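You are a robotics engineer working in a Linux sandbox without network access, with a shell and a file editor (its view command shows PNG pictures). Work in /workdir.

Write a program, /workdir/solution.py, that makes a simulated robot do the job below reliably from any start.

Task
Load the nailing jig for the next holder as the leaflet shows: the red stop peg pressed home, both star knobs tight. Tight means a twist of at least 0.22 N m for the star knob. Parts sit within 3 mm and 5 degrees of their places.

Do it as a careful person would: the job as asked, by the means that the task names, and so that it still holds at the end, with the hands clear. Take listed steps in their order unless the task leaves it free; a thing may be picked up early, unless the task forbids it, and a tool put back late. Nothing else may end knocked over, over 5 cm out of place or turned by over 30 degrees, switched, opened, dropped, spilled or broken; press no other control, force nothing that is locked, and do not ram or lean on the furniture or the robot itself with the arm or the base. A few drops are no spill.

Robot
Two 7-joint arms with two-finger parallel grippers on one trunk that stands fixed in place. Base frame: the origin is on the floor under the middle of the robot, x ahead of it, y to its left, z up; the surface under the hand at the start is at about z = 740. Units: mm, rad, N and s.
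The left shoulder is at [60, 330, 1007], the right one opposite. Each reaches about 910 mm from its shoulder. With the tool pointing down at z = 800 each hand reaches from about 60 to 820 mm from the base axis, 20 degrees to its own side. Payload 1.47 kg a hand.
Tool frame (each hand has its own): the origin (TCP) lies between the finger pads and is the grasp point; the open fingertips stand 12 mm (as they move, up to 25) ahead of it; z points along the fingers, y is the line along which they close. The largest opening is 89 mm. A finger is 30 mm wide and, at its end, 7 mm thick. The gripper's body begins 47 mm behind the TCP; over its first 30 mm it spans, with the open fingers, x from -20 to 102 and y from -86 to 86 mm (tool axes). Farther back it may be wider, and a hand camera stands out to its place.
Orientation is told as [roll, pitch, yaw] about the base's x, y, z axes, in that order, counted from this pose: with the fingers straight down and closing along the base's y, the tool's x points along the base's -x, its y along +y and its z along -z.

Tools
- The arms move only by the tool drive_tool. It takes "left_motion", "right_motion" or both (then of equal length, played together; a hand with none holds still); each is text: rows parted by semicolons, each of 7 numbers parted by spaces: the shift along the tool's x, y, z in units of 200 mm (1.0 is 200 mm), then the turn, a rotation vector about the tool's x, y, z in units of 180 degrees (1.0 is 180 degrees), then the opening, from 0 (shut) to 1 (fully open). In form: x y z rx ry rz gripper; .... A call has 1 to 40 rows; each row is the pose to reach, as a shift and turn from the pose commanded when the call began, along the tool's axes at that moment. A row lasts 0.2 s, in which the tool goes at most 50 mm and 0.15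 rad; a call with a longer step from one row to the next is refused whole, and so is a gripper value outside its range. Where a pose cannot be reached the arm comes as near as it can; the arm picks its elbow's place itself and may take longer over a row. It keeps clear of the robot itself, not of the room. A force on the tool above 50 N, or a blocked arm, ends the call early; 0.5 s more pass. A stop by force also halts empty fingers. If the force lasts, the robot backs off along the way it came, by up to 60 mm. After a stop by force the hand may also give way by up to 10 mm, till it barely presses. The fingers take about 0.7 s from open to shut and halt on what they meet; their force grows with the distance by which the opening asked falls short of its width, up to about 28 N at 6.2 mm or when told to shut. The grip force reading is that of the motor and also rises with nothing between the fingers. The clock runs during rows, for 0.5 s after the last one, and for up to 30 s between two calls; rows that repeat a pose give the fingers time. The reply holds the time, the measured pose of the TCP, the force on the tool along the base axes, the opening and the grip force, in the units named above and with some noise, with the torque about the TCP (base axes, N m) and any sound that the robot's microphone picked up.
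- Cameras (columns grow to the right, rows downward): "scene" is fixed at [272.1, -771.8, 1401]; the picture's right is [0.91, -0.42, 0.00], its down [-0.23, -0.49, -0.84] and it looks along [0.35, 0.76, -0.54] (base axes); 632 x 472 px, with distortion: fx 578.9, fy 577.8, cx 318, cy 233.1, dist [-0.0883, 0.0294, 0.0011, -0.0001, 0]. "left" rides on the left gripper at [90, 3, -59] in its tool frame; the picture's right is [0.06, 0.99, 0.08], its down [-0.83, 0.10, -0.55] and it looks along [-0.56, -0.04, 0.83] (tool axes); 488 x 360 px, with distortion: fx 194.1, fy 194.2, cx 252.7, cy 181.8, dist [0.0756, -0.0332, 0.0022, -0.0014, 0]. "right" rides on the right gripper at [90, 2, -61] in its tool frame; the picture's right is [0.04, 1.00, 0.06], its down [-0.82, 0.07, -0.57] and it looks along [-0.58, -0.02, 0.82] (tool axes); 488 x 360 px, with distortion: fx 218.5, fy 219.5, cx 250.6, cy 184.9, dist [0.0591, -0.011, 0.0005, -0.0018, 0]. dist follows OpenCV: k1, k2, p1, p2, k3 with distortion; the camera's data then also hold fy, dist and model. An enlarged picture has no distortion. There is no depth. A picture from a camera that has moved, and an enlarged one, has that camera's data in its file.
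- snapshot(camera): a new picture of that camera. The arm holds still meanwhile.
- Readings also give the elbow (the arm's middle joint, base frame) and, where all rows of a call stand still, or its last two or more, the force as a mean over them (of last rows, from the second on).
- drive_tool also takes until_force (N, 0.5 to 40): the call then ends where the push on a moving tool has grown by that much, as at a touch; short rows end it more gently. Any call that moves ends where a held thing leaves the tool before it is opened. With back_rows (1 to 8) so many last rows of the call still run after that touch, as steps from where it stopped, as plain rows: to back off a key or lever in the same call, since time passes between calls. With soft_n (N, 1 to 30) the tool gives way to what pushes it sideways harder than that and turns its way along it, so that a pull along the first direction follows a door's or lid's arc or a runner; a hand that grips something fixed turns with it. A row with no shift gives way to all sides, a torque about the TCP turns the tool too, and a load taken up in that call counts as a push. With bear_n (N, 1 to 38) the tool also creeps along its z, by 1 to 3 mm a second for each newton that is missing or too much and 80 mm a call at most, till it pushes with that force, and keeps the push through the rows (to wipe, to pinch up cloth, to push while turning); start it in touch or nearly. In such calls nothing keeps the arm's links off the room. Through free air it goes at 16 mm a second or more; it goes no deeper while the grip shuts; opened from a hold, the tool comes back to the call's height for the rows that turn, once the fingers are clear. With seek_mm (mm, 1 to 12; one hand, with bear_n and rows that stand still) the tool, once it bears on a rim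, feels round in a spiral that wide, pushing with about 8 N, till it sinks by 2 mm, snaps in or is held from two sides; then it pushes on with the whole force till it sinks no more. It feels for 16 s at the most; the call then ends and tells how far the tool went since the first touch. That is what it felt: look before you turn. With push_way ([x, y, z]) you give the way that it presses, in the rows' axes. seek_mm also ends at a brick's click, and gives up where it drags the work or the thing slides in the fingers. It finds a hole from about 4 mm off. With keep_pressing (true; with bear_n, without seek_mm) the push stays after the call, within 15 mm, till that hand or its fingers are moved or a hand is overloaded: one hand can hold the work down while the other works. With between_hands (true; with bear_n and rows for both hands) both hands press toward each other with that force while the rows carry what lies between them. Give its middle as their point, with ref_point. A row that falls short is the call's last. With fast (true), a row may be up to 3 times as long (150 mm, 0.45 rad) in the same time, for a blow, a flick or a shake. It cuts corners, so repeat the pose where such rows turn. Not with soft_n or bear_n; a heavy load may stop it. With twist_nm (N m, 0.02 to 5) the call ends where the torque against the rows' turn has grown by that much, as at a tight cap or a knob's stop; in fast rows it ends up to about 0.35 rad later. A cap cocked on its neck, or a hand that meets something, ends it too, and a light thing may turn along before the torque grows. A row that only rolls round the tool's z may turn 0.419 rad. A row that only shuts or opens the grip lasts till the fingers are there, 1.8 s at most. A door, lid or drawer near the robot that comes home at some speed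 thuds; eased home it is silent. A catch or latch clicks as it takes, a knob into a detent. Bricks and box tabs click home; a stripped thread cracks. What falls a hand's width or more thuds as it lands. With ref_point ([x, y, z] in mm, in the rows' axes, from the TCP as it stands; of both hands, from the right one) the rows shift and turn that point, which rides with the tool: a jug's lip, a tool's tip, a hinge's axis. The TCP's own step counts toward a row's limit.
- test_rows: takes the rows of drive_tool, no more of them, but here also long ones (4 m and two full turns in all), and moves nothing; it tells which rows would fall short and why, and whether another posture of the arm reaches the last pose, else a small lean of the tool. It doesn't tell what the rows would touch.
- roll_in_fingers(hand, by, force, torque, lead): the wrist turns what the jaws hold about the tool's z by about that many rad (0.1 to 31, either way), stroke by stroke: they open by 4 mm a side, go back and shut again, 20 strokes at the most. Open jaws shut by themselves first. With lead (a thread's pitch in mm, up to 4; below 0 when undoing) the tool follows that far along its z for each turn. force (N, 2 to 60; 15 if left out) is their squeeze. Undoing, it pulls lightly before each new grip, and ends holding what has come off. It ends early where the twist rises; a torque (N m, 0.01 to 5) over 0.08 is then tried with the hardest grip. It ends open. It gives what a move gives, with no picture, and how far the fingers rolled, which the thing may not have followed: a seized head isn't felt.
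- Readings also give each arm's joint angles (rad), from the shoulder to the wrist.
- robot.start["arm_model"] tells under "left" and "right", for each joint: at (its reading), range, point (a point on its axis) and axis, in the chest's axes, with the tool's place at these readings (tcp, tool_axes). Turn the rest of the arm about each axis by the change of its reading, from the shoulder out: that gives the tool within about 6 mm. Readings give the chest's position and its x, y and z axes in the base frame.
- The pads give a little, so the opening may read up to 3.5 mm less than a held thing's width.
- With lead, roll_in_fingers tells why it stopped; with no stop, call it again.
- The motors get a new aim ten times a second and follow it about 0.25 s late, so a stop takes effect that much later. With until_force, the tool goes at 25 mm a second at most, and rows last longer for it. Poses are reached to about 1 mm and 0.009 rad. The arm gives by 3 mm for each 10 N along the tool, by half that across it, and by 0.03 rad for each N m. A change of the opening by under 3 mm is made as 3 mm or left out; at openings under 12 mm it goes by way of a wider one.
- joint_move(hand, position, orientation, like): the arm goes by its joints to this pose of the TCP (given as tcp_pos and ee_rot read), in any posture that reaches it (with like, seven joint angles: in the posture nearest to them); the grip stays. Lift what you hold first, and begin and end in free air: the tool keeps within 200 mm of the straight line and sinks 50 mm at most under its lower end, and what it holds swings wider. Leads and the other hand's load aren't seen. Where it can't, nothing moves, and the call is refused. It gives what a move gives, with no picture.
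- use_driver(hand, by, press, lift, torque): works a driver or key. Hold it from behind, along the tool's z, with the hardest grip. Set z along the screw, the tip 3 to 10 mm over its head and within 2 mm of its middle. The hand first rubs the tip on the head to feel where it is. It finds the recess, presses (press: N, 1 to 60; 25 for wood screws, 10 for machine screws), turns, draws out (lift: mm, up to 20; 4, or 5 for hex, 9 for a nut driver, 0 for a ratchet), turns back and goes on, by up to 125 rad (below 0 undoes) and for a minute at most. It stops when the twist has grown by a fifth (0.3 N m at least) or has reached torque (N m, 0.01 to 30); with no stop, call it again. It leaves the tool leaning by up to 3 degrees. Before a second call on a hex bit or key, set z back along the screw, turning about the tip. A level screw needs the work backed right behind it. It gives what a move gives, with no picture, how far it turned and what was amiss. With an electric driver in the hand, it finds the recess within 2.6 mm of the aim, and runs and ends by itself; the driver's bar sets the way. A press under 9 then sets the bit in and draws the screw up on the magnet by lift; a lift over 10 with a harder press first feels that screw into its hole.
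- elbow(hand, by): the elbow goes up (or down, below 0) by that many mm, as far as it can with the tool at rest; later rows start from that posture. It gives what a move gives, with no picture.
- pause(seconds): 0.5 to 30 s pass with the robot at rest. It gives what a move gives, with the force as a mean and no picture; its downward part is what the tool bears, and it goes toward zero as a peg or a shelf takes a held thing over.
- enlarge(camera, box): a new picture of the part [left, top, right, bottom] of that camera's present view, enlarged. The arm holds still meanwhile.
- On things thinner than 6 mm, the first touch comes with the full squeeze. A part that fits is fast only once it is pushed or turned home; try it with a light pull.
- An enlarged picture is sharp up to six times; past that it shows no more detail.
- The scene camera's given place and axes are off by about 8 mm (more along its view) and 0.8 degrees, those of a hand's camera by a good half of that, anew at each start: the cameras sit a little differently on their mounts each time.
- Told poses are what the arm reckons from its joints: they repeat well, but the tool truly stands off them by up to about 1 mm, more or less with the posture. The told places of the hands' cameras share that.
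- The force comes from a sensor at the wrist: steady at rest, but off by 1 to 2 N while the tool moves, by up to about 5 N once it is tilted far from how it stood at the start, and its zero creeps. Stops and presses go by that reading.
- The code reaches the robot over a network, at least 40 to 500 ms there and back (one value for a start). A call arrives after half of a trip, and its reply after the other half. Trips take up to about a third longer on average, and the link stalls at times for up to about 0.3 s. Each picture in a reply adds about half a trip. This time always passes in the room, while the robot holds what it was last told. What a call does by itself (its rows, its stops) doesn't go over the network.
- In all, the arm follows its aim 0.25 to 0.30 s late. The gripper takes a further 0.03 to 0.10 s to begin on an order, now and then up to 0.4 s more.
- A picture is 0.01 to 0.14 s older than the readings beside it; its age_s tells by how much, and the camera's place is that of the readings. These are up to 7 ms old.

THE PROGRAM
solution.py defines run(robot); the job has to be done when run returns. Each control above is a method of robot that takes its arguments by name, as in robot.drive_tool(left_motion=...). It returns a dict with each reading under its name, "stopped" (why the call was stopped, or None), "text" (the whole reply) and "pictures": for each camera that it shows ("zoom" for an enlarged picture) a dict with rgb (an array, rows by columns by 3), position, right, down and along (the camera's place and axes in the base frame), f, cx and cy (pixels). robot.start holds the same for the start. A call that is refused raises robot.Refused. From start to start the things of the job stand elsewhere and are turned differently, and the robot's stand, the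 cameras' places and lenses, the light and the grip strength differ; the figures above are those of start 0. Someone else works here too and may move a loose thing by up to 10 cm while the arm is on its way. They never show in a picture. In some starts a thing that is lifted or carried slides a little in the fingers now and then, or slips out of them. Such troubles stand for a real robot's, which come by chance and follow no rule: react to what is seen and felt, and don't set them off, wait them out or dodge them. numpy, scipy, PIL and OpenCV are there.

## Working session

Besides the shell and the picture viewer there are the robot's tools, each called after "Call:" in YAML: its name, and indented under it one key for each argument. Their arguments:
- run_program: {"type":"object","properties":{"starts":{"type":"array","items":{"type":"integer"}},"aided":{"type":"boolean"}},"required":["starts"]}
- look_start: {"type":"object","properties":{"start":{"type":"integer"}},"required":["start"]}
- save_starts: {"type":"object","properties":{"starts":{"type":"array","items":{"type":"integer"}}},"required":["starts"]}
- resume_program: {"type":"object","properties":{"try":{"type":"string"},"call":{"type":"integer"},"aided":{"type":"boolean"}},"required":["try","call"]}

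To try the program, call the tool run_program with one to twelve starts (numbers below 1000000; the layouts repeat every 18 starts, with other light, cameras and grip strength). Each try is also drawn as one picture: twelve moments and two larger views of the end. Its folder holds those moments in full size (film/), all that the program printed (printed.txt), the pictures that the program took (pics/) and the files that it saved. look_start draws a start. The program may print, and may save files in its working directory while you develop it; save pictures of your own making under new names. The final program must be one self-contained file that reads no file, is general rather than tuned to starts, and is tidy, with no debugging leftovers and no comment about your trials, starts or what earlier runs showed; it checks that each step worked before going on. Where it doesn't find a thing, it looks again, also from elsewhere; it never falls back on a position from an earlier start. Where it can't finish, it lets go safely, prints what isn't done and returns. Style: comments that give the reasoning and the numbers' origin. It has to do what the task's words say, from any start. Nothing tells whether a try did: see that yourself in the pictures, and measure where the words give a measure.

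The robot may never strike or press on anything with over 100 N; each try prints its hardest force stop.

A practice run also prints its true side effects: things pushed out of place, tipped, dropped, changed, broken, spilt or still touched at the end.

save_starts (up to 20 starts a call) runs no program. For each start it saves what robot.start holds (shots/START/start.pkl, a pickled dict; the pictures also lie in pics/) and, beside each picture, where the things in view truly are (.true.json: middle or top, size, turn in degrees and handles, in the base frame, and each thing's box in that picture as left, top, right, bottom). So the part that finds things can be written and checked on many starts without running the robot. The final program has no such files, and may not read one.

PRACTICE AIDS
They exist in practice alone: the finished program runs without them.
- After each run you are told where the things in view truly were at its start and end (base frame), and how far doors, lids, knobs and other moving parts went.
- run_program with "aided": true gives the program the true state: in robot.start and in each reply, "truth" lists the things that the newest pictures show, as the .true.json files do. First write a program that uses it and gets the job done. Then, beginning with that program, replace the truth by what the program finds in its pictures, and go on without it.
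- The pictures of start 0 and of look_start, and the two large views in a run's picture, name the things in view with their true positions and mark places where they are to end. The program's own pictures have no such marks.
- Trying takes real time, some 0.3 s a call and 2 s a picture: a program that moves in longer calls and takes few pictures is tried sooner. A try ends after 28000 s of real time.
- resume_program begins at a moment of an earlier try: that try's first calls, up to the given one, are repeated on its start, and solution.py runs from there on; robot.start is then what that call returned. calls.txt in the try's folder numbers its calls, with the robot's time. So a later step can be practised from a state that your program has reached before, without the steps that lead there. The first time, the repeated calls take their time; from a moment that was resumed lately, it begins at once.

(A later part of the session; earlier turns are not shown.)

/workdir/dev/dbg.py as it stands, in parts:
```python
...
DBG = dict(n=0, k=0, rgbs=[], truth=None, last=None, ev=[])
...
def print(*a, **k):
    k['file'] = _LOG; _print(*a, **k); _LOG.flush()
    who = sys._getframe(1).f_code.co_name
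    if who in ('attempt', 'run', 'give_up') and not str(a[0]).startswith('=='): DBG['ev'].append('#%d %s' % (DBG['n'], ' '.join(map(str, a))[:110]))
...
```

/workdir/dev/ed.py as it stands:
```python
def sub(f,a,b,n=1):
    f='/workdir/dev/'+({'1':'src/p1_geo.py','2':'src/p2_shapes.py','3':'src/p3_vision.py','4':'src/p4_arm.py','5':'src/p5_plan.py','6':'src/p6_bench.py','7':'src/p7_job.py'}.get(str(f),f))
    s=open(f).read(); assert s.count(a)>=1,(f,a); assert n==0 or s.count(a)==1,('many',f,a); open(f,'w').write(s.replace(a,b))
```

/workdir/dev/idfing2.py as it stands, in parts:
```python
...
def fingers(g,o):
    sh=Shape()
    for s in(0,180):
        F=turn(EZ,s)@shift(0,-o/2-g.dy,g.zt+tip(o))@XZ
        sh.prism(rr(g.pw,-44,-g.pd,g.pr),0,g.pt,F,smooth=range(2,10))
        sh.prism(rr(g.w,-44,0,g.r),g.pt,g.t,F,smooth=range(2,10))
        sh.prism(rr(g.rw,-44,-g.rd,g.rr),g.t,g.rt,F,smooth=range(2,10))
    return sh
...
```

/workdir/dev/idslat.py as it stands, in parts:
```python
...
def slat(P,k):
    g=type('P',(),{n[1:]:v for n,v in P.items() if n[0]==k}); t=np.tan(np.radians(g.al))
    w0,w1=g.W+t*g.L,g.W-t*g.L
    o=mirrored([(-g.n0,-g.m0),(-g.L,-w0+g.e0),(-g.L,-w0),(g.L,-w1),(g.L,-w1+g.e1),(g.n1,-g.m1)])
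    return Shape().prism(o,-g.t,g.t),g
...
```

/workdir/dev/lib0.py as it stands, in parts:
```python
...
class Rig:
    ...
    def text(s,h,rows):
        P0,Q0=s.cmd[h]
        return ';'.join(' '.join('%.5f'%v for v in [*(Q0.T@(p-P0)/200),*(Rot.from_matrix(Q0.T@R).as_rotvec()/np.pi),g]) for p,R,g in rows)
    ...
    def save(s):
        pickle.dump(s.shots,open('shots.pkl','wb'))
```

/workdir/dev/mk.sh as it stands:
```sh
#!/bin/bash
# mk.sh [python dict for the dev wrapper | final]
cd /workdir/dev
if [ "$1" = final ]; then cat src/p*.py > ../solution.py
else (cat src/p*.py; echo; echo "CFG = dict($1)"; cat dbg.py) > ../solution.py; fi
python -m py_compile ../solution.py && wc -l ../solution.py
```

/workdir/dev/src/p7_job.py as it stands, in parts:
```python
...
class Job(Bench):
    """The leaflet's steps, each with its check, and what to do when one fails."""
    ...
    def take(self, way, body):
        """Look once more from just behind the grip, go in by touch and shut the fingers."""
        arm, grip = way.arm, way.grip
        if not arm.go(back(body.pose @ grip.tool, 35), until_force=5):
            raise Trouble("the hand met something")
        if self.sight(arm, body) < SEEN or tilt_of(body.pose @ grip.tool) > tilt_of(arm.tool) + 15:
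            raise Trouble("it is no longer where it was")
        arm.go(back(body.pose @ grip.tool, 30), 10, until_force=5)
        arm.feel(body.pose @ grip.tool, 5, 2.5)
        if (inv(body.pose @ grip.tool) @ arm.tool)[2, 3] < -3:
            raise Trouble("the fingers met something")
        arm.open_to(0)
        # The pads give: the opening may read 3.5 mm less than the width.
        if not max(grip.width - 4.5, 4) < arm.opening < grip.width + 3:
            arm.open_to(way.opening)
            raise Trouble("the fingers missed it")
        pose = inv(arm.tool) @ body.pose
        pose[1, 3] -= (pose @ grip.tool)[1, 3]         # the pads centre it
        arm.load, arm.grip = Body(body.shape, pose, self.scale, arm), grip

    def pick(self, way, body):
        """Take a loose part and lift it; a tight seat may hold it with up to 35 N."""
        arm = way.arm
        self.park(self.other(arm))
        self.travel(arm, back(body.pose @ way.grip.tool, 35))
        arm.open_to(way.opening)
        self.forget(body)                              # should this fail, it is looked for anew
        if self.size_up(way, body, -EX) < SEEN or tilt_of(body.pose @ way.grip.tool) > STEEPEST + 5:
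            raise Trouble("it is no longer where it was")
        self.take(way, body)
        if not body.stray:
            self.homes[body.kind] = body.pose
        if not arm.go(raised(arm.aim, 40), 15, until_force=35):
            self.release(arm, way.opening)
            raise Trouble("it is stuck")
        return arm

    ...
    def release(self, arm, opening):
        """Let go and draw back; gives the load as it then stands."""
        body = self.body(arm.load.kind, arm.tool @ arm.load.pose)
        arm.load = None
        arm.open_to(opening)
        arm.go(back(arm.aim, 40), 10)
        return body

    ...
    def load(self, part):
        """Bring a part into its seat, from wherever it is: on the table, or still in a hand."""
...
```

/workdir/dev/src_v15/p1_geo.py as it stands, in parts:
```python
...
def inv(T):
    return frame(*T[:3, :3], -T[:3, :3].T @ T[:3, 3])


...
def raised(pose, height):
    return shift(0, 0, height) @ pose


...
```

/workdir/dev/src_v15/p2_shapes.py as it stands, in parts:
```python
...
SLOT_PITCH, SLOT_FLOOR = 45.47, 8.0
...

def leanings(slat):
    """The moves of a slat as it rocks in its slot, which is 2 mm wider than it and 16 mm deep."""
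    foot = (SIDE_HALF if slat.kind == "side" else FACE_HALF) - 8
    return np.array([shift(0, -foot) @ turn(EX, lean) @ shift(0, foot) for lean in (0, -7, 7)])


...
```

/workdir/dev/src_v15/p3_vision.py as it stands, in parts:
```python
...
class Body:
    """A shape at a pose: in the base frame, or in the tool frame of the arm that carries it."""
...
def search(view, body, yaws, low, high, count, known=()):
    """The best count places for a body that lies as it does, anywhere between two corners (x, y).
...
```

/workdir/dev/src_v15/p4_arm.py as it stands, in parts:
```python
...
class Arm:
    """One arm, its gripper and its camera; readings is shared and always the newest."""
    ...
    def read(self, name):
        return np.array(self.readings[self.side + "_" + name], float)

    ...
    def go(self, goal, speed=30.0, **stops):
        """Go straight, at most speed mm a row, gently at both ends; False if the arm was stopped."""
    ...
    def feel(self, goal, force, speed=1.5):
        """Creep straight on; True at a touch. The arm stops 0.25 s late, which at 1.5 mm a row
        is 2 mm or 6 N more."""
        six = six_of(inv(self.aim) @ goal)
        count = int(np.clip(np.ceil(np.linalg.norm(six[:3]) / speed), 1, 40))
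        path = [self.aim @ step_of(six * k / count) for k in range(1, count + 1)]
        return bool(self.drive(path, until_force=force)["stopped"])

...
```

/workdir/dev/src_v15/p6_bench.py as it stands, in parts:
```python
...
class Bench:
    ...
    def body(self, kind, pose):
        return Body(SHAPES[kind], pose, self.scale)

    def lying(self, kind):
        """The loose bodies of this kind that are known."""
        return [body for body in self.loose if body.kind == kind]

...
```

```bash
cd /workdir/runs/069_start186; python - <<'E'
from PIL import Image, ImageDraw
import json,glob
ns=[188,190,191,193,194,206,207,217,218,220,221,238,239,240,241]
o=Image.new('RGB',(1952,1440))
for i,n in enumerate(ns):
    im=Image.open('pics/%03d_zoom.png'%n).convert('RGB').point(lambda v:int(255*(v/255)**.75)).rotate(180); ImageDraw.Draw(im).text((3,3),str(n),fill=(255,255,0))
    o.paste(im,((i%4)*488,(i//4)*360))
    j=json.load(open('pics/%03d_zoom.json'%n)) if glob.glob('pics/%03d_zoom.json'%n) else json.load(open(glob.glob('pics/%03d_zoom*.json'%n)[0]))
    print(n,j.get('position'),j.get('along'))
o.paste(Image.open(glob.glob('film/06*')[0]).crop((100,40,588,400)),(3*488,1080))
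o.save('/workdir/dev/a.png')
E
```

```text
188 [577.2, 375.5, 952.7] [0.1769, -0.5381, -0.8242]
190 [655.4, 391.4, 951.9] [0.1758, -0.5381, -0.8243]
191 [655.4, 391.3, 952.3] [0.1763, -0.5381, -0.8242]
193 [677.3, 395.2, 921.2] [0.0797, -0.5601, -0.8246]
194 [677.3, 395.1, 921.4] [0.08, -0.56, -0.8246]
206 [461.4, -133.4, 1034.4] [0.4691, 0.5992, -0.6487]
207 [461.4, -133.5, 1034.3] [0.4692, 0.5991, -0.6487]
217 [461.3, -131.9, 1034.3] [0.4674, 0.5966, -0.6525]
218 [461.2, -131.6, 1034.6] [0.4678, 0.5962, -0.6525]
220 [457.9, -73.8, 982.4] [0.4801, 0.5823, -0.6562]
221 [457.9, -73.8, 982.5] [0.4803, 0.5822, -0.6561]
238 [660.6, 116.1, 968.0] [0.0055, -0.4781, -0.8783]
239 [660.7, 115.9, 968.8] [0.0061, -0.4772, -0.8787]
240 [660.8, 115.9, 968.8] [0.0056, -0.4769, -0.8789]
241 [381.4, 325.8, 1084.2] [0.6639, -0.5774, -0.4754]
```

View /workdir/dev/a.png

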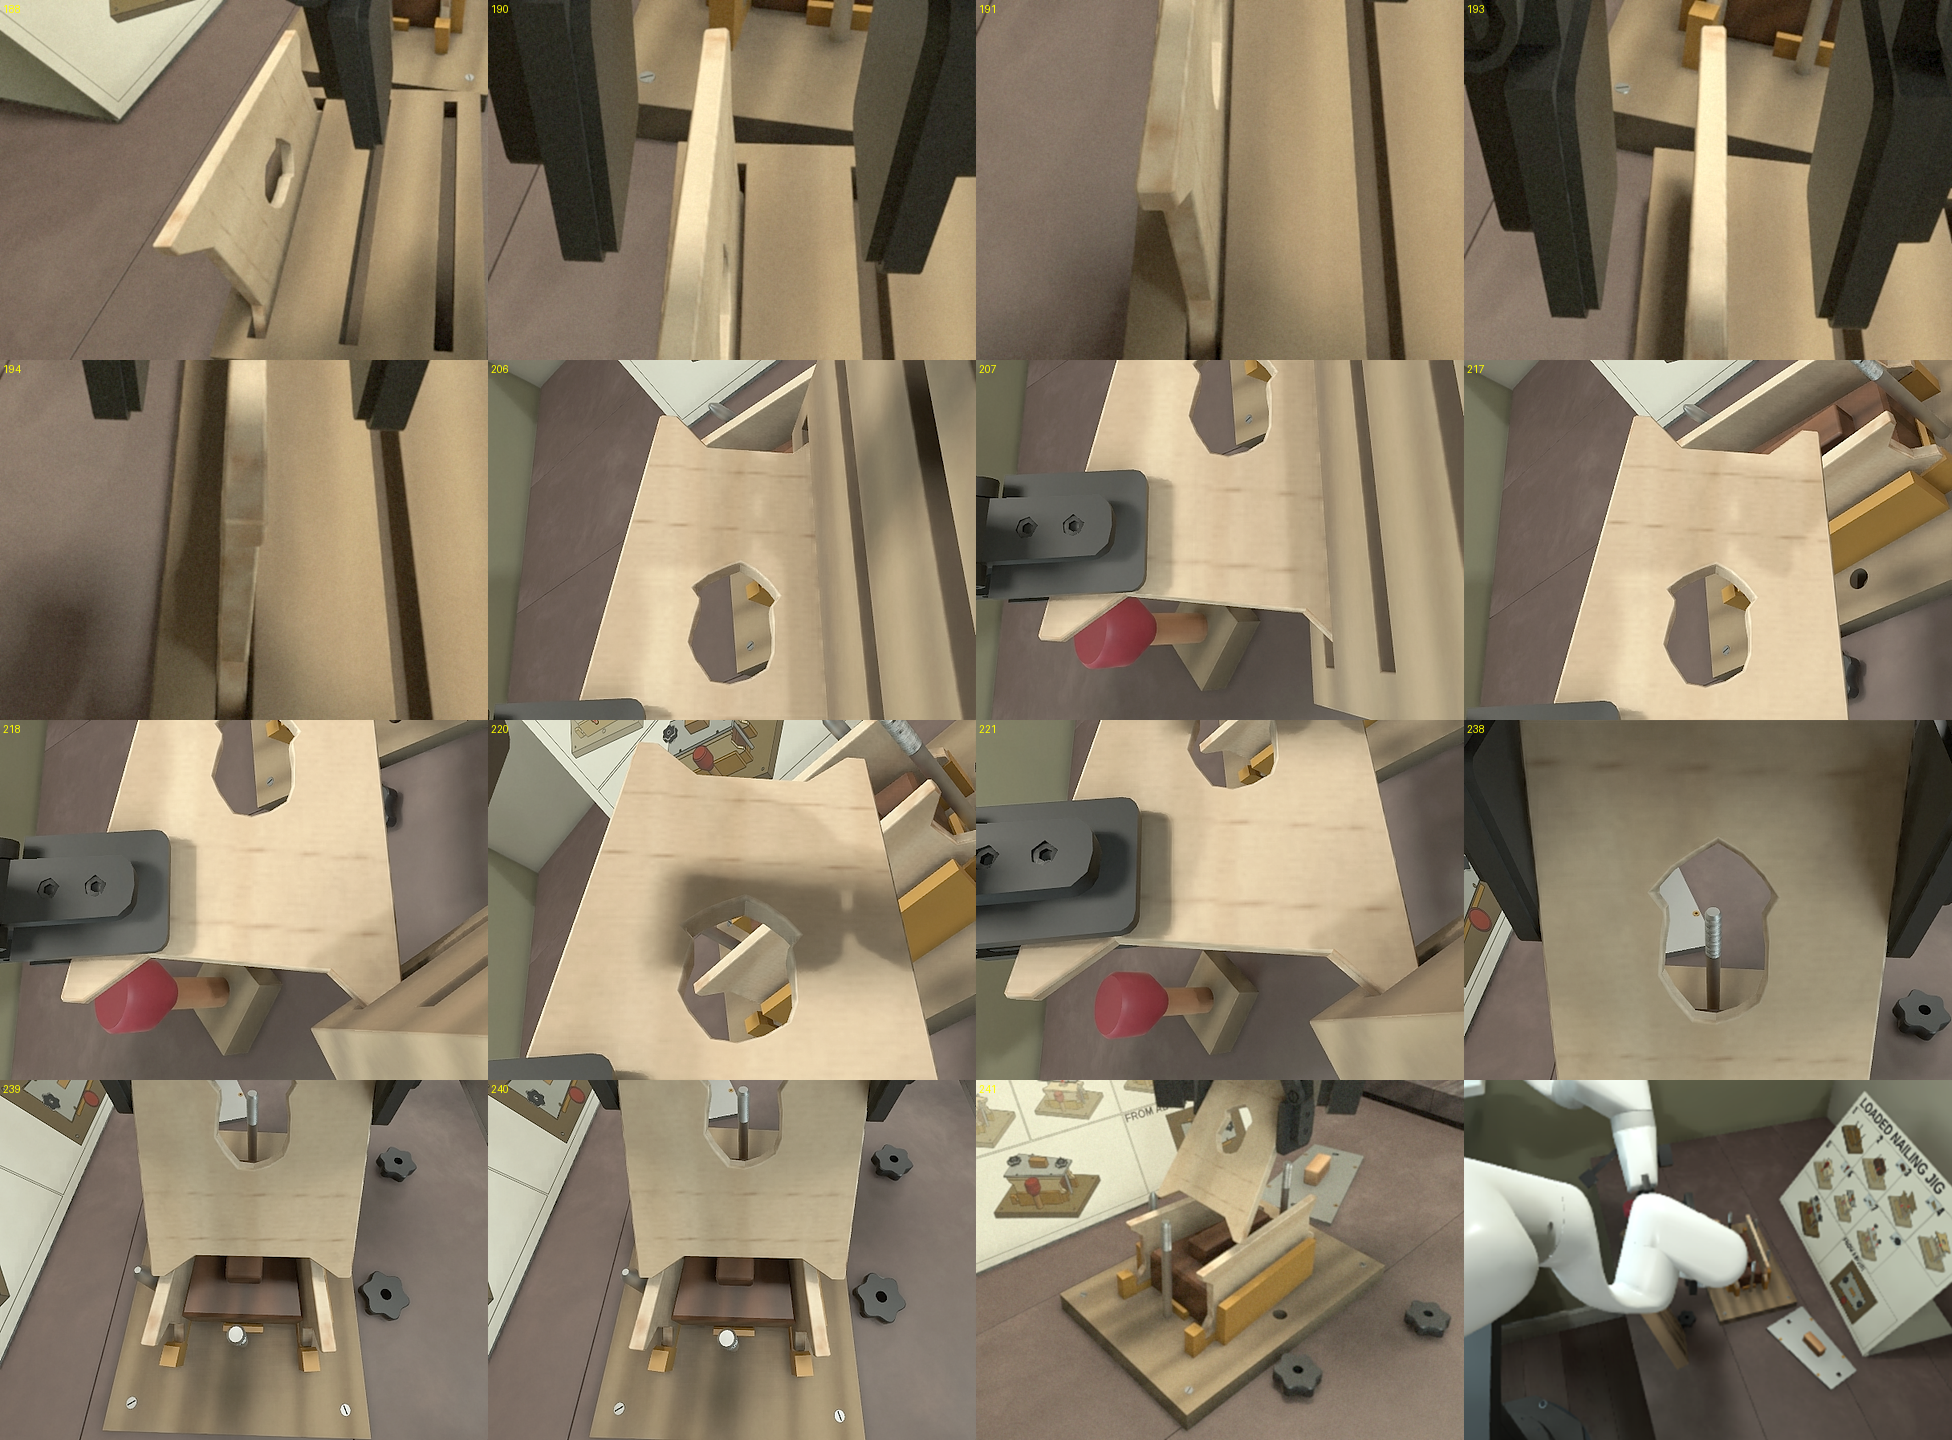

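```bash
cd /workdir/dev; python - <<'E'
import glob,re,numpy as np,collections
def pos(s,k=0): return np.array([float(x) for x in re.findall(r'\[([^\]]*)\]',s)[k].split()])
D=collections.defaultdict(list)
for f in sorted(glob.glob('/workdir/runs/0[3-6]*/log.txt')):
    L=open(f).read().split('\n'); step=''; a=None
    for l in L:
        if l.startswith('== step'): step=' '.join(l.split()[5:7])
        if re.search(r'go<take<pick',l): a=pos(l,1)
        if re.search(r' (drive<)?go<pick<',l) and a is not None and 'left the tool' not in l and "35}" in l:
            D[step].append(((pos(l,1)-a)[2],f.split('/')[3],l.split()[0])); a=None
for k,v in D.items():
    w=np.array([x[0] for x in v]); print(k,len(w),'%.2f +- %.2f'%(w.mean(),w.std()),[('%.1f'%x[0],)+x[1:] for x in sorted(v)[:3]],'max %.1f'%w.max())
E
cat > ../solution.py <<'E'
def run(robot):
    s = robot.start
    print(s['left_tcp_pos'], s['left_ee_rot'], s['left_ft_force'], s['left_moment'], s['left_opening'])
    r = robot.pause(seconds=1.0)
    print(r['left_ft_force'], r['left_moment'])
    robot.snapshot(camera='right')
E
```

```text
core call 175 -2.14 +- 0.32 [('-3.0', '031_start45', '#109'), ('-2.9', '031_start49', '#122'), ('-2.9', '043_start89', '#63')] max -1.3
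far side 216 -0.46 +- 0.26 [('-1.3', '045_start105', '#150'), ('-1.2', '031_start51', '#195'), ('-1.1', '031_start56', '#98')] max 0.3
near side 200 -0.43 +- 0.25 [('-1.2', '046_start80', '#172'), ('-1.2', '066_start167', '#133'), ('-1.1', '046_start82', '#214')] max 0.2
face slat 206 -0.58 +- 0.29 [('-2.2', '031_start49', '#765'), ('-1.6', '045_start105', '#465'), ('-1.2', '047_start117', '#167')] max 0.4
stop peg 109 -0.47 +- 0.24 [('-1.3', '068_start111', '#248'), ('-1.1', '049_start135', '#241'), ('-0.9', '047_start116', '#235')] max 0.2
nail guide 114 -2.37 +- 0.31 [('-3.2', '039_start63', '#268'), ('-3.1', '031_start49', '#425'), ('-3.0', '039_start71', '#275')] max -1.6
left knob 87 -0.39 +- 0.24 [('-1.0', '049_start138', '#298'), ('-0.9', '031_start51', '#597'), ('-0.8', '039_start74', '#302')] max 0.2
right knob 83 -0.42 +- 0.20 [('-1.0', '049_start137', '#383'), ('-0.9', '031_start44', '#699'), ('-0.8', '039_start75', '#351')] max 0.0
 2 -0.25 +- 0.05 [('-0.3', '034_start54', '#302'), ('-0.2', '033_start54', '#302')] max -0.2
```

Call:
resume_program:
  try: "069_start186"
  call: 167

```text
start 186: the program ran to its end; ended at 266 s after 2 calls; force stops 0; side effects: none; picture: runs/070_start186/film.png
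truly, at the start (base frame, mm): side slat middle [635.0, 257.0, 763.0], turned -79.0 degrees; side slat middle [593.0, 248.0, 763.0], turned -79.0 degrees; tapered core middle [549.0, -179.0, 760.0], turned -98.0 degrees; face slat middle [677.0, 264.0, 780.0], turned -79.0 degrees; nail guide middle [752.0, -173.0, 746.0], turned -70.0 degrees; stop peg middle [478.0, 191.0, 787.0], turned -10.0 degrees; star knob middle [567.0, 68.0, 741.0], turned -103.0 degrees; star knob middle [538.0, -57.0, 741.0], turned -108.0 degrees; peg block middle [478.0, 191.0, 743.0], turned -43.0 degrees; slat stand middle [635.0, 256.0, 744.0], turned -79.0 degrees
truly, at the end (base frame, mm): side slat middle [638.0, 38.0, 789.0], turned -83.0 degrees; side slat middle [708.0, 41.0, 789.0], turned -92.0 degrees; tapered core middle [673.0, 39.0, 778.0], turned -88.0 degrees; face slat middle [682.0, 264.0, 780.0], turned -80.0 degrees; nail guide middle [752.0, -173.0, 746.0], turned -70.0 degrees; stop peg middle [478.0, 191.0, 787.0], turned -10.0 degrees; star knob middle [567.0, 68.0, 741.0], turned -103.0 degrees; star knob middle [538.0, -57.0, 741.0], turned -108.0 degrees; slat stand middle [637.0, 256.0, 744.0], turned -79.0 degrees; peg block middle [478.0, 191.0, 743.0], turned -43.0 degrees; leaflet middle [935.0, 5.0, 871.0], turned -90.0 degrees
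[682.4, 310.0, 858.3] [-0.115, -0.012, -1.379] [0.0, -0.5, 0.8] [0.07, -0.02, -0.01] 31.3
[0.1, -0.6, 0.4] [0.1, -0.01, -0.01]
```

Call:
resume_program:
  try: "069_start186"
  call: 170

```text
start 186: the program ran to its end; ended at 274 s after 2 calls; force stops 0; side effects: jg stand was pushed out of place; jg face is still touched; picture: runs/071_start186/film.png
truly, at the start (base frame, mm): side slat middle [635.0, 257.0, 763.0], turned -79.0 degrees; side slat middle [593.0, 248.0, 763.0], turned -79.0 degrees; tapered core middle [549.0, -179.0, 760.0], turned -98.0 degrees; face slat middle [677.0, 264.0, 780.0], turned -79.0 degrees; nail guide middle [752.0, -173.0, 746.0], turned -70.0 degrees; stop peg middle [478.0, 191.0, 787.0], turned -10.0 degrees; star knob middle [567.0, 68.0, 741.0], turned -103.0 degrees; star knob middle [538.0, -57.0, 741.0], turned -108.0 degrees; peg block middle [478.0, 191.0, 743.0], turned -43.0 degrees; slat stand middle [635.0, 256.0, 744.0], turned -79.0 degrees
truly, at the end (base frame, mm): side slat middle [638.0, 38.0, 789.0], turned -83.0 degrees; side slat middle [708.0, 41.0, 789.0], turned -92.0 degrees; tapered core middle [673.0, 39.0, 778.0], turned -88.0 degrees; face slat middle [682.0, 265.0, 820.0], turned -80.0 degrees; nail guide middle [752.0, -173.0, 746.0], turned -70.0 degrees; stop peg middle [478.0, 191.0, 787.0], turned -10.0 degrees; star knob middle [567.0, 68.0, 741.0], turned -103.0 degrees; star knob middle [538.0, -57.0, 741.0], turned -108.0 degrees; slat stand middle [637.0, 257.0, 783.0], turned -79.0 degrees; peg block middle [478.0, 191.0, 743.0], turned -43.0 degrees; leaflet middle [935.0, 5.0, 871.0], turned -90.0 degrees
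[678.7, 308.9, 868.2] [-0.112, -0.012, -1.379] [0.2, -0.3, -2.7] [0.22, -0.08, -0.01] 7.1
[0.2, -0.4, -2.9] [0.24, -0.08, -0.01]
```

```bash
cd /workdir/dev; python - <<'E'
from ed import sub
sub(2,'''def leanings(slat):
''','''def leanings(slat, most=7):
''')
sub(2,"for lean in (0, -7, 7)])","for lean in (0, -most, most)])")
sub(7,'''        """Look once more from just behind the grip, go in by touch and shut the fingers."""
''','''        """Look once more from just behind the grip, go in by touch and shut the fingers. Gives the
        force that the wrist read with the hand still empty."""
''')
sub(7,'''        arm.feel(body.pose @ grip.tool, 5, 2.5)
''','''        empty = arm.read("ft_force")
        arm.feel(body.pose @ grip.tool, 5, 2.5)
''')
sub(7,'''        arm.load, arm.grip = Body(body.shape, pose, self.scale, arm), grip

    def pick(self, way, body):
        """Take a loose part and lift it; a tight seat may hold it with up to 35 N."""
''','''        arm.load, arm.grip = Body(body.shape, pose, self.scale, arm), grip
        return empty

    def loosen(self, arm, slat):
        """Where a slat leans outward in an outer slot, the rack's own weight would clamp it there as
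        it is lifted. So it is first stood up by half of its play."""
        rack, = self.lying("rack")
        _, lean, _, offset = (inv(rack.pose) @ slat.pose)[1]
        if abs(offset) > SLOT_PITCH / 2 and lean * offset > 0:
            upright = min(slat.pose @ leanings(slat, 3.5), key=lambda pose: abs(pose[2, 2]))
            arm.go(upright @ inv(slat.pose) @ arm.aim, 3)

    def pick(self, way, body):
        """Take a loose part and lift it; a tight seat may hold it with up to 35 N. A slat has to come
        up alone: it weighs about 0.5 N, the rack 3 N."""
''')
sub(7,'''        self.take(way, body)
        if not body.stray:
            self.homes[body.kind] = body.pose
        if not arm.go(raised(arm.aim, 40), 15, until_force=35):
            self.release(arm, way.opening)
''','''        empty = self.take(way, body)
        if not body.stray:
            self.homes[body.kind] = body.pose
        if body.racked:
            self.loosen(arm, body)
        low = arm.aim
        lifted = arm.go(raised(low, 40), 15, until_force=35)
        if not lifted or (body.racked and (empty - arm.read("ft_force"))[2] > 2):
            arm.go(low, 8, until_force=10)
            self.release(arm, way.opening)
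''')
E
cat > x_jam.py <<'E'
# rock slats in outer slots hard outward (jam); the first face slat try gets no loosening
_loosen = Job.loosen; _once = []
def _dloosen(self, arm, slat):
    rack, = self.lying('rack')
    _, lean, _, offset = (inv(rack.pose) @ slat.pose)[1]
    out = np.degrees(np.arcsin(lean)) * np.sign(offset)
    DBG['ev'].append('%s slot %.0f out %.1f' % (slat.kind, offset, out))
    if abs(offset) > 25 and slat.kind + 'x' not in _once:
        pose = max(slat.pose @ leanings(slat, max(0, 7.7 - out)), key=lambda p: abs((inv(rack.pose) @ p)[1, 3]))
        arm.go(pose @ inv(slat.pose) @ arm.aim, 3); slat.pose = pose
        if slat.kind == 'face':
            _once.append('facex'); DBG['ev'].append('NOLOOSEN'); return
    _loosen(self, arm, slat)
Job.loosen = _dloosen
_go = Arm.go
def _dgo(self, goal, *a, **k):
    r = _go(self, goal, *a, **k); f = sys._getframe(1)
    if k.get('until_force') == 35 and f.f_locals['body'].racked:
        DBG['ev'].append('W %.1f' % (f.f_locals['empty'] - self.read('ft_force'))[2])
    return r
Arm.go = _dgo
E
./mk.sh "until=5, extra=r\"\"\"$(cat x_jam.py)\"\"\""
```

```text
2392 ../solution.py
```

Call:
run_program:
  starts: [186,178,179,180,181,182,183,184,188,189]

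```text
start 186: the program ran to its end; ended at 345 s after 216 calls; force stops 0; side effects: none; picture: runs/072_start186/film.png
truly, at the start (base frame, mm): side slat middle [635.0, 257.0, 763.0], turned -79.0 degrees; side slat middle [593.0, 248.0, 763.0], turned -79.0 degrees; tapered core middle [549.0, -179.0, 760.0], turned -98.0 degrees; face slat middle [677.0, 264.0, 780.0], turned -79.0 degrees; nail guide middle [752.0, -173.0, 746.0], turned -70.0 degrees; stop peg middle [478.0, 191.0, 787.0], turned -10.0 degrees; star knob middle [567.0, 68.0, 741.0], turned -103.0 degrees; star knob middle [538.0, -57.0, 741.0], turned -108.0 degrees; peg block middle [478.0, 191.0, 743.0], turned -43.0 degrees; slat stand middle [635.0, 256.0, 744.0], turned -79.0 degrees
truly, at the end (base frame, mm): side slat middle [638.0, 38.0, 789.0], turned -83.0 degrees; side slat middle [708.0, 41.0, 789.0], turned -92.0 degrees; tapered core middle [673.0, 39.0, 778.0], turned -88.0 degrees; face slat middle [673.0, 39.0, 824.0], turned -88.0 degrees; nail guide middle [752.0, -173.0, 746.0], turned -70.0 degrees; stop peg middle [478.0, 191.0, 787.0], turned -10.0 degrees; star knob middle [567.0, 68.0, 741.0], turned -103.0 degrees; star knob middle [538.0, -57.0, 741.0], turned -108.0 degrees; leaflet middle [935.0, 5.0, 871.0], turned -90.0 degrees; slat stand middle [634.0, 260.0, 744.0], turned -78.0 degrees; peg block middle [478.0, 191.0, 743.0], turned -43.0 degrees
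steps 5 calls 216 cpu 81 | side slot -43 out -1.2 | W 0.3 | side slot -2 out -2.2 | W 0.5 | face slot 42 out -0.2 | NOLOOSEN | W 0.3

start 178: the program ran to its end; ended at 388 s after 219 calls; force stops 0; side effects: none; picture: runs/072_start178/film.png
truly, at the start (base frame, mm): side slat middle [701.0, 253.0, 771.0], turned -118.0 degrees; side slat middle [663.0, 273.0, 771.0], turned -118.0 degrees; tapered core middle [577.0, -196.0, 769.0], turned -90.0 degrees; face slat middle [737.0, 232.0, 788.0], turned -118.0 degrees; nail guide middle [743.0, -204.0, 755.0], turned -88.0 degrees; stop peg middle [552.0, 141.0, 795.0], turned 79.0 degrees; star knob middle [533.0, 3.0, 750.0], turned -93.0 degrees; star knob middle [507.0, -108.0, 750.0], turned -124.0 degrees; peg block middle [552.0, 141.0, 752.0], turned -49.0 degrees
truly, at the end (base frame, mm): side slat middle [652.0, 7.0, 797.0], turned -84.0 degrees; side slat middle [723.0, 8.0, 797.0], turned -94.0 degrees; tapered core middle [687.0, 7.0, 786.0], turned -89.0 degrees; face slat middle [686.0, 6.0, 832.0], turned -89.0 degrees; nail guide middle [743.0, -204.0, 755.0], turned -88.0 degrees; stop peg middle [552.0, 141.0, 795.0], turned 79.0 degrees; star knob middle [533.0, 3.0, 750.0], turned -93.0 degrees; star knob middle [507.0, -108.0, 750.0], turned -124.0 degrees; peg block middle [552.0, 141.0, 752.0], turned -49.0 degrees; leaflet middle [966.0, -8.0, 883.0], turned -98.0 degrees; slat stand middle [698.0, 253.0, 753.0], turned -118.0 degrees
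steps 5 calls 219 cpu 91 | side slot -42 out 0.1 | W 0.5 | side slot -1 out -1.4 | W 0.6 | face slot 42 out 0.0 | NOLOOSEN | W 0.4

start 179: the program ran to its end; ended at 435 s after 247 calls; force stops 0; side effects: none; picture: runs/072_start179/film.png
truly, at the start (base frame, mm): side slat middle [748.0, 257.0, 771.0], turned 75.0 degrees; side slat middle [704.0, 268.0, 771.0], turned 75.0 degrees; tapered core middle [563.0, -223.0, 769.0], turned -87.0 degrees; face slat middle [661.0, 279.0, 789.0], turned -105.0 degrees; nail guide middle [730.0, -235.0, 754.0], turned -67.0 degrees; stop peg middle [531.0, 65.0, 797.0], turned -44.0 degrees; star knob middle [507.0, 8.0, 748.0], turned -118.0 degrees; star knob middle [492.0, -73.0, 748.0], turned -142.0 degrees; peg block middle [531.0, 65.0, 751.0], turned -96.0 degrees
truly, at the end (base frame, mm): side slat middle [710.0, 3.0, 798.0], turned -94.0 degrees; side slat middle [635.0, 3.0, 798.0], turned -85.0 degrees; tapered core middle [672.0, 3.0, 787.0], turned -90.0 degrees; face slat middle [672.0, 3.0, 835.0], turned -90.0 degrees; nail guide middle [730.0, -235.0, 754.0], turned -67.0 degrees; stop peg middle [531.0, 65.0, 797.0], turned -44.0 degrees; star knob middle [507.0, 8.0, 748.0], turned -118.0 degrees; star knob middle [492.0, -73.0, 748.0], turned -142.0 degrees; peg block middle [531.0, 65.0, 751.0], turned -96.0 degrees; leaflet middle [945.0, -37.0, 879.0], turned -99.0 degrees; slat stand middle [702.0, 270.0, 752.0], turned -105.0 degrees
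steps 5 calls 247 cpu 94 | side slot 46 out 0.1 | W 0.7 | side slot -0 out -0.0 | W 0.7 | face slot -46 out -0.0 | NOLOOSEN | W 2.4 | #180 Could not seat the face slat: it is stuck. | face slot -43 out 0.3 | W 0.7

start 180: the program ran to its end; ended at 453 s after 240 calls; force stops 0; side effects: none; picture: runs/072_start180/film.png
truly, at the start (base frame, mm): side slat middle [616.0, 279.0, 772.0], turned -78.0 degrees; side slat middle [572.0, 270.0, 772.0], turned -78.0 degrees; tapered core middle [560.0, -251.0, 769.0], turned -83.0 degrees; face slat middle [661.0, 287.0, 790.0], turned -78.0 degrees; nail guide middle [689.0, -293.0, 754.0], turned -99.0 degrees; stop peg middle [476.0, 114.0, 797.0], turned 86.0 degrees; star knob middle [465.0, 6.0, 748.0], turned -91.0 degrees; star knob middle [467.0, -121.0, 748.0], turned -114.0 degrees; peg block middle [476.0, 114.0, 751.0], turned -60.0 degrees
truly, at the end (base frame, mm): side slat middle [614.0, -4.0, 799.0], turned -87.0 degrees; side slat middle [690.0, -5.0, 799.0], turned -97.0 degrees; tapered core middle [652.0, -5.0, 787.0], turned -92.0 degrees; face slat middle [652.0, -5.0, 836.0], turned -92.0 degrees; nail guide middle [689.0, -293.0, 754.0], turned -99.0 degrees; stop peg middle [476.0, 114.0, 797.0], turned 86.0 degrees; star knob middle [465.0, 6.0, 748.0], turned -91.0 degrees; star knob middle [467.0, -121.0, 748.0], turned -114.0 degrees; leaflet middle [900.0, -39.0, 880.0], turned -96.0 degrees; peg block middle [476.0, 114.0, 751.0], turned -60.0 degrees; slat stand middle [614.0, 277.0, 752.0], turned -78.0 degrees
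steps 5 calls 240 cpu 90 | side slot -48 out -2.8 | W 0.2 | side slot -4 out -0.9 | W 0.3 | face slot 42 out 0.1 | NOLOOSEN | W 3.0 | #174 Could not seat the face slat: it is stuck. | face slot 44 out 0.1 | W 0.4

start 181: the program ran to its end; ended at 476 s after 234 calls; force stops 0; side effects: none; picture: runs/072_start181/film.png
truly, at the start (base frame, mm): side slat middle [597.0, 304.0, 772.0], turned -70.0 degrees; side slat middle [638.0, 318.0, 772.0], turned 110.0 degrees; tapered core middle [535.0, -209.0, 769.0], turned -56.0 degrees; face slat middle [556.0, 289.0, 789.0], turned 110.0 degrees; nail guide middle [708.0, -209.0, 755.0], turned -99.0 degrees; stop peg middle [509.0, 168.0, 796.0], turned -156.0 degrees; star knob middle [491.0, -23.0, 750.0], turned -94.0 degrees; star knob middle [506.0, -111.0, 750.0], turned -90.0 degrees; peg block middle [509.0, 168.0, 752.0], turned -61.0 degrees
truly, at the end (base frame, mm): side slat middle [636.0, 29.0, 798.0], turned -84.0 degrees; side slat middle [707.0, 30.0, 798.0], turned -94.0 degrees; tapered core middle [671.0, 30.0, 787.0], turned -89.0 degrees; face slat middle [671.0, 30.0, 834.0], turned -89.0 degrees; nail guide middle [708.0, -209.0, 755.0], turned -99.0 degrees; stop peg middle [509.0, 168.0, 796.0], turned -156.0 degrees; star knob middle [491.0, -23.0, 750.0], turned -94.0 degrees; star knob middle [506.0, -111.0, 750.0], turned -90.0 degrees; peg block middle [509.0, 168.0, 752.0], turned -61.0 degrees; leaflet middle [952.0, 6.0, 878.0], turned -103.0 degrees; slat stand middle [592.0, 301.0, 753.0], turned -71.0 degrees
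steps 5 calls 234 cpu 88 | side slot 41 out 4.8 | W 0.3 | side slot -3 out -0.1 | W 0.6 | face slot -50 out 6.1 | NOLOOSEN | W 3.1 | #175 Could not seat the face slat: it is stuck. | face slot -43 out -0.2 | W 0.5

start 182: the program ran to its end; ended at 416 s after 241 calls; force stops 0; side effects: none; picture: runs/072_start182/film.png
truly, at the start (base frame, mm): side slat middle [583.0, 296.0, 774.0], turned -87.0 degrees; side slat middle [539.0, 294.0, 774.0], turned -87.0 degrees; tapered core middle [518.0, -234.0, 771.0], turned -81.0 degrees; face slat middle [628.0, 297.0, 791.0], turned -87.0 degrees; nail guide middle [727.0, -285.0, 756.0], turned -84.0 degrees; stop peg middle [482.0, 123.0, 799.0], turned -17.0 degrees; star knob middle [482.0, -19.0, 751.0], turned -91.0 degrees; star knob middle [604.0, -230.0, 751.0], turned -105.0 degrees; peg block middle [482.0, 123.0, 753.0], turned -126.0 degrees; slat stand middle [583.0, 295.0, 754.0], turned -87.0 degrees
truly, at the end (base frame, mm): side slat middle [620.0, 10.0, 801.0], turned -85.0 degrees; side slat middle [695.0, 11.0, 801.0], turned -94.0 degrees; tapered core middle [657.0, 11.0, 789.0], turned -90.0 degrees; face slat middle [658.0, 10.0, 837.0], turned -90.0 degrees; nail guide middle [727.0, -285.0, 756.0], turned -84.0 degrees; stop peg middle [482.0, 123.0, 799.0], turned -17.0 degrees; star knob middle [482.0, -19.0, 751.0], turned -91.0 degrees; star knob middle [604.0, -230.0, 751.0], turned -105.0 degrees; peg block middle [482.0, 123.0, 753.0], turned -126.0 degrees; leaflet middle [934.0, 7.0, 885.0], turned -88.0 degrees; slat stand middle [582.0, 294.0, 754.0], turned -87.0 degrees
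steps 5 calls 241 cpu 90 | side slot -47 out -2.5 | W 0.2 | side slot -4 out -1.2 | W 0.2 | face slot 41 out 0.6 | NOLOOSEN | W 2.8 | #177 Could not seat the face slat: it is stuck. | face slot 43 out -0.1 | W 0.7

start 183: the program ran to its end; ended at 449 s after 212 calls; force stops 0; side effects: none; picture: runs/072_start183/film.png
truly, at the start (base frame, mm): side slat middle [676.0, 308.0, 765.0], turned 84.0 degrees; side slat middle [590.0, 319.0, 765.0], turned -96.0 degrees; tapered core middle [480.0, -187.0, 763.0], turned -73.0 degrees; face slat middle [633.0, 314.0, 783.0], turned 84.0 degrees; nail guide middle [719.0, -225.0, 749.0], turned -78.0 degrees; stop peg middle [533.0, 88.0, 790.0], turned -179.0 degrees; star knob middle [440.0, -23.0, 743.0], turned -46.0 degrees; star knob middle [597.0, -178.0, 743.0], turned -61.0 degrees; peg block middle [533.0, 88.0, 746.0], turned -55.0 degrees; slat stand middle [633.0, 314.0, 747.0], turned -96.0 degrees
truly, at the end (base frame, mm): side slat middle [693.0, 26.0, 792.0], turned -94.0 degrees; side slat middle [621.0, 25.0, 792.0], turned -84.0 degrees; tapered core middle [657.0, 26.0, 780.0], turned -89.0 degrees; face slat middle [657.0, 26.0, 827.0], turned -89.0 degrees; nail guide middle [719.0, -225.0, 749.0], turned -78.0 degrees; stop peg middle [533.0, 88.0, 790.0], turned -179.0 degrees; star knob middle [440.0, -23.0, 743.0], turned -46.0 degrees; star knob middle [597.0, -178.0, 743.0], turned -61.0 degrees; peg block middle [533.0, 88.0, 746.0], turned -55.0 degrees; leaflet middle [900.0, -10.0, 860.0], turned -89.0 degrees; slat stand middle [633.0, 314.0, 747.0], turned -96.0 degrees
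steps 5 calls 212 cpu 78 | side slot 43 out -0.4 | W 0.5 | side slot -43 out -0.4 | W 0.0 | face slot -1 out -0.2 | W 0.9

start 184: the program ran to its end; ended at 1110 s after 544 calls; force stops 0; side effects: none; picture: runs/072_start184/film.png
truly, at the start (base frame, mm): side slat middle [673.0, 186.0, 771.0], turned -96.0 degrees; side slat middle [717.0, 180.0, 771.0], turned 84.0 degrees; tapered core middle [517.0, -302.0, 768.0], turned -135.0 degrees; face slat middle [628.0, 191.0, 788.0], turned 84.0 degrees; nail guide middle [709.0, -330.0, 753.0], turned -115.0 degrees; stop peg middle [532.0, 121.0, 796.0], turned 51.0 degrees; star knob middle [492.0, -40.0, 748.0], turned -114.0 degrees; star knob middle [514.0, -137.0, 748.0], turned -91.0 degrees; peg block middle [532.0, 121.0, 750.0], turned -124.0 degrees; slat stand middle [673.0, 185.0, 751.0], turned -96.0 degrees
truly, at the end (base frame, mm): side slat middle [713.0, -71.0, 798.0], turned -101.0 degrees; side slat middle [638.0, -62.0, 798.0], turned -92.0 degrees; tapered core middle [676.0, -67.0, 786.0], turned -96.0 degrees; face slat middle [675.0, -67.0, 834.0], turned -96.0 degrees; nail guide middle [709.0, -330.0, 753.0], turned -115.0 degrees; stop peg middle [532.0, 121.0, 796.0], turned 51.0 degrees; star knob middle [492.0, -40.0, 748.0], turned -114.0 degrees; star knob middle [514.0, -137.0, 748.0], turned -91.0 degrees; peg block middle [532.0, 121.0, 750.0], turned -124.0 degrees; leaflet middle [945.0, -152.0, 863.0], turned -104.0 degrees; slat stand middle [673.0, 186.0, 751.0], turned -96.0 degrees
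steps 5 calls 544 cpu 286 | #59 Could not seat the core: it is no longer where it was. | side slot -0 out 0.1 | W 0.6 | side slot 44 out -0.2 | W 0.8 | #172 SLIP at [703.  98. 936.] | #172 Could not seat the near side slat: it has slipped out of the fingers. | face slot -44 out -0.5 | NOLOOSEN | W 3.5 | #268 Could not seat the face slat: it is stuck. | face slot -48 out 6.0 | W 0.9 | #300 Could not seat the face slat: it has slid too far for the grip that the other hand meant to take. | #376 Could not seat the face slat: it has slid too far to be seated in the way that was meant. | #382 Could not seat the face slat: as it was held it could not be seated. | #409 SLIP at [ 511. -265.  794.] | #409 Could not seat the face slat: it has slipped out of the fingers. | #455 Could not seat the face slat: it has slid too far to be seated in the way that was meant. | #492 Could not seat the face slat: it has slid too far to be seated in the way that was meant. | #498 Could not seat the face slat: as it was held it could not be seated.

start 188: the program ran to its end; ended at 533 s after 239 calls; force stops 0; side effects: none; picture: runs/072_start188/film.png
truly, at the start (base frame, mm): side slat middle [634.0, 249.0, 778.0], turned -86.0 degrees; side slat middle [592.0, 246.0, 778.0], turned -86.0 degrees; tapered core middle [541.0, -237.0, 775.0], turned -113.0 degrees; face slat middle [677.0, 250.0, 795.0], turned -86.0 degrees; nail guide middle [682.0, -240.0, 761.0], turned -73.0 degrees; stop peg middle [468.0, 134.0, 802.0], turned 147.0 degrees; star knob middle [503.0, -5.0, 756.0], turned -52.0 degrees; star knob middle [547.0, -31.0, 756.0], turned -86.0 degrees; peg block middle [468.0, 134.0, 758.0], turned -126.0 degrees
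truly, at the end (base frame, mm): side slat middle [617.0, 6.0, 804.0], turned -85.0 degrees; side slat middle [688.0, 6.0, 804.0], turned -95.0 degrees; tapered core middle [652.0, 6.0, 792.0], turned -90.0 degrees; face slat middle [653.0, 6.0, 838.0], turned -90.0 degrees; nail guide middle [682.0, -240.0, 761.0], turned -73.0 degrees; stop peg middle [468.0, 134.0, 802.0], turned 147.0 degrees; star knob middle [503.0, -5.0, 756.0], turned -52.0 degrees; star knob middle [547.0, -31.0, 756.0], turned -86.0 degrees; peg block middle [468.0, 134.0, 758.0], turned -126.0 degrees; leaflet middle [916.0, -108.0, 889.0], turned -80.0 degrees; slat stand middle [633.0, 247.0, 759.0], turned -87.0 degrees
steps 5 calls 239 cpu 91 | side slot -45 out -2.6 | W 0.4 | side slot -4 out -2.5 | W 0.3 | face slot 38 out 0.0 | NOLOOSEN | W 3.4 | #174 Could not seat the face slat: it is stuck. | face slot 44 out 6.4 | W 0.5

start 189: the program ran to its end; ended at 434 s after 211 calls; force stops 0; side effects: none; picture: runs/072_start189/film.png
truly, at the start (base frame, mm): side slat middle [653.0, 180.0, 776.0], turned -112.0 degrees; side slat middle [696.0, 161.0, 776.0], turned 68.0 degrees; tapered core middle [508.0, -288.0, 774.0], turned -95.0 degrees; face slat middle [611.0, 198.0, 795.0], turned 68.0 degrees; nail guide middle [657.0, -292.0, 758.0], turned -90.0 degrees; stop peg middle [511.0, 14.0, 803.0], turned 178.0 degrees; star knob middle [453.0, -52.0, 753.0], turned -105.0 degrees; star knob middle [422.0, -152.0, 753.0], turned -77.0 degrees; peg block middle [511.0, 14.0, 755.0], turned -107.0 degrees
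truly, at the end (base frame, mm): side slat middle [686.0, -64.0, 804.0], turned -101.0 degrees; side slat middle [609.0, -56.0, 804.0], turned -91.0 degrees; tapered core middle [648.0, -60.0, 792.0], turned -96.0 degrees; face slat middle [648.0, -61.0, 842.0], turned -96.0 degrees; nail guide middle [657.0, -292.0, 758.0], turned -90.0 degrees; stop peg middle [511.0, 14.0, 803.0], turned 178.0 degrees; star knob middle [453.0, -52.0, 753.0], turned -105.0 degrees; star knob middle [422.0, -152.0, 753.0], turned -77.0 degrees; peg block middle [511.0, 14.0, 755.0], turned -107.0 degrees; leaflet middle [918.0, -34.0, 886.0], turned -91.0 degrees; slat stand middle [650.0, 180.0, 756.0], turned -112.0 degrees
steps 5 calls 211 cpu 79 | side slot -0 out -1.0 | W 0.6 | side slot 46 out 0.6 | W 0.7 | face slot -47 out -0.2 | NOLOOSEN | W 0.5
```

```bash
cd /workdir/dev; python - <<'E'
from ed import sub
sub(7,'''(empty - arm.read("ft_force"))[2] > 2):''','''(empty - arm.read("ft_force"))[2] > 1.7):''')
E
./mk.sh final; awk 'length>116{print FILENAME": "FNR}' ../solution.py; rm -rf src_v16; cp -r src src_v16; cp ../solution.py final_v16.py
```

```text
2204 ../solution.py
```

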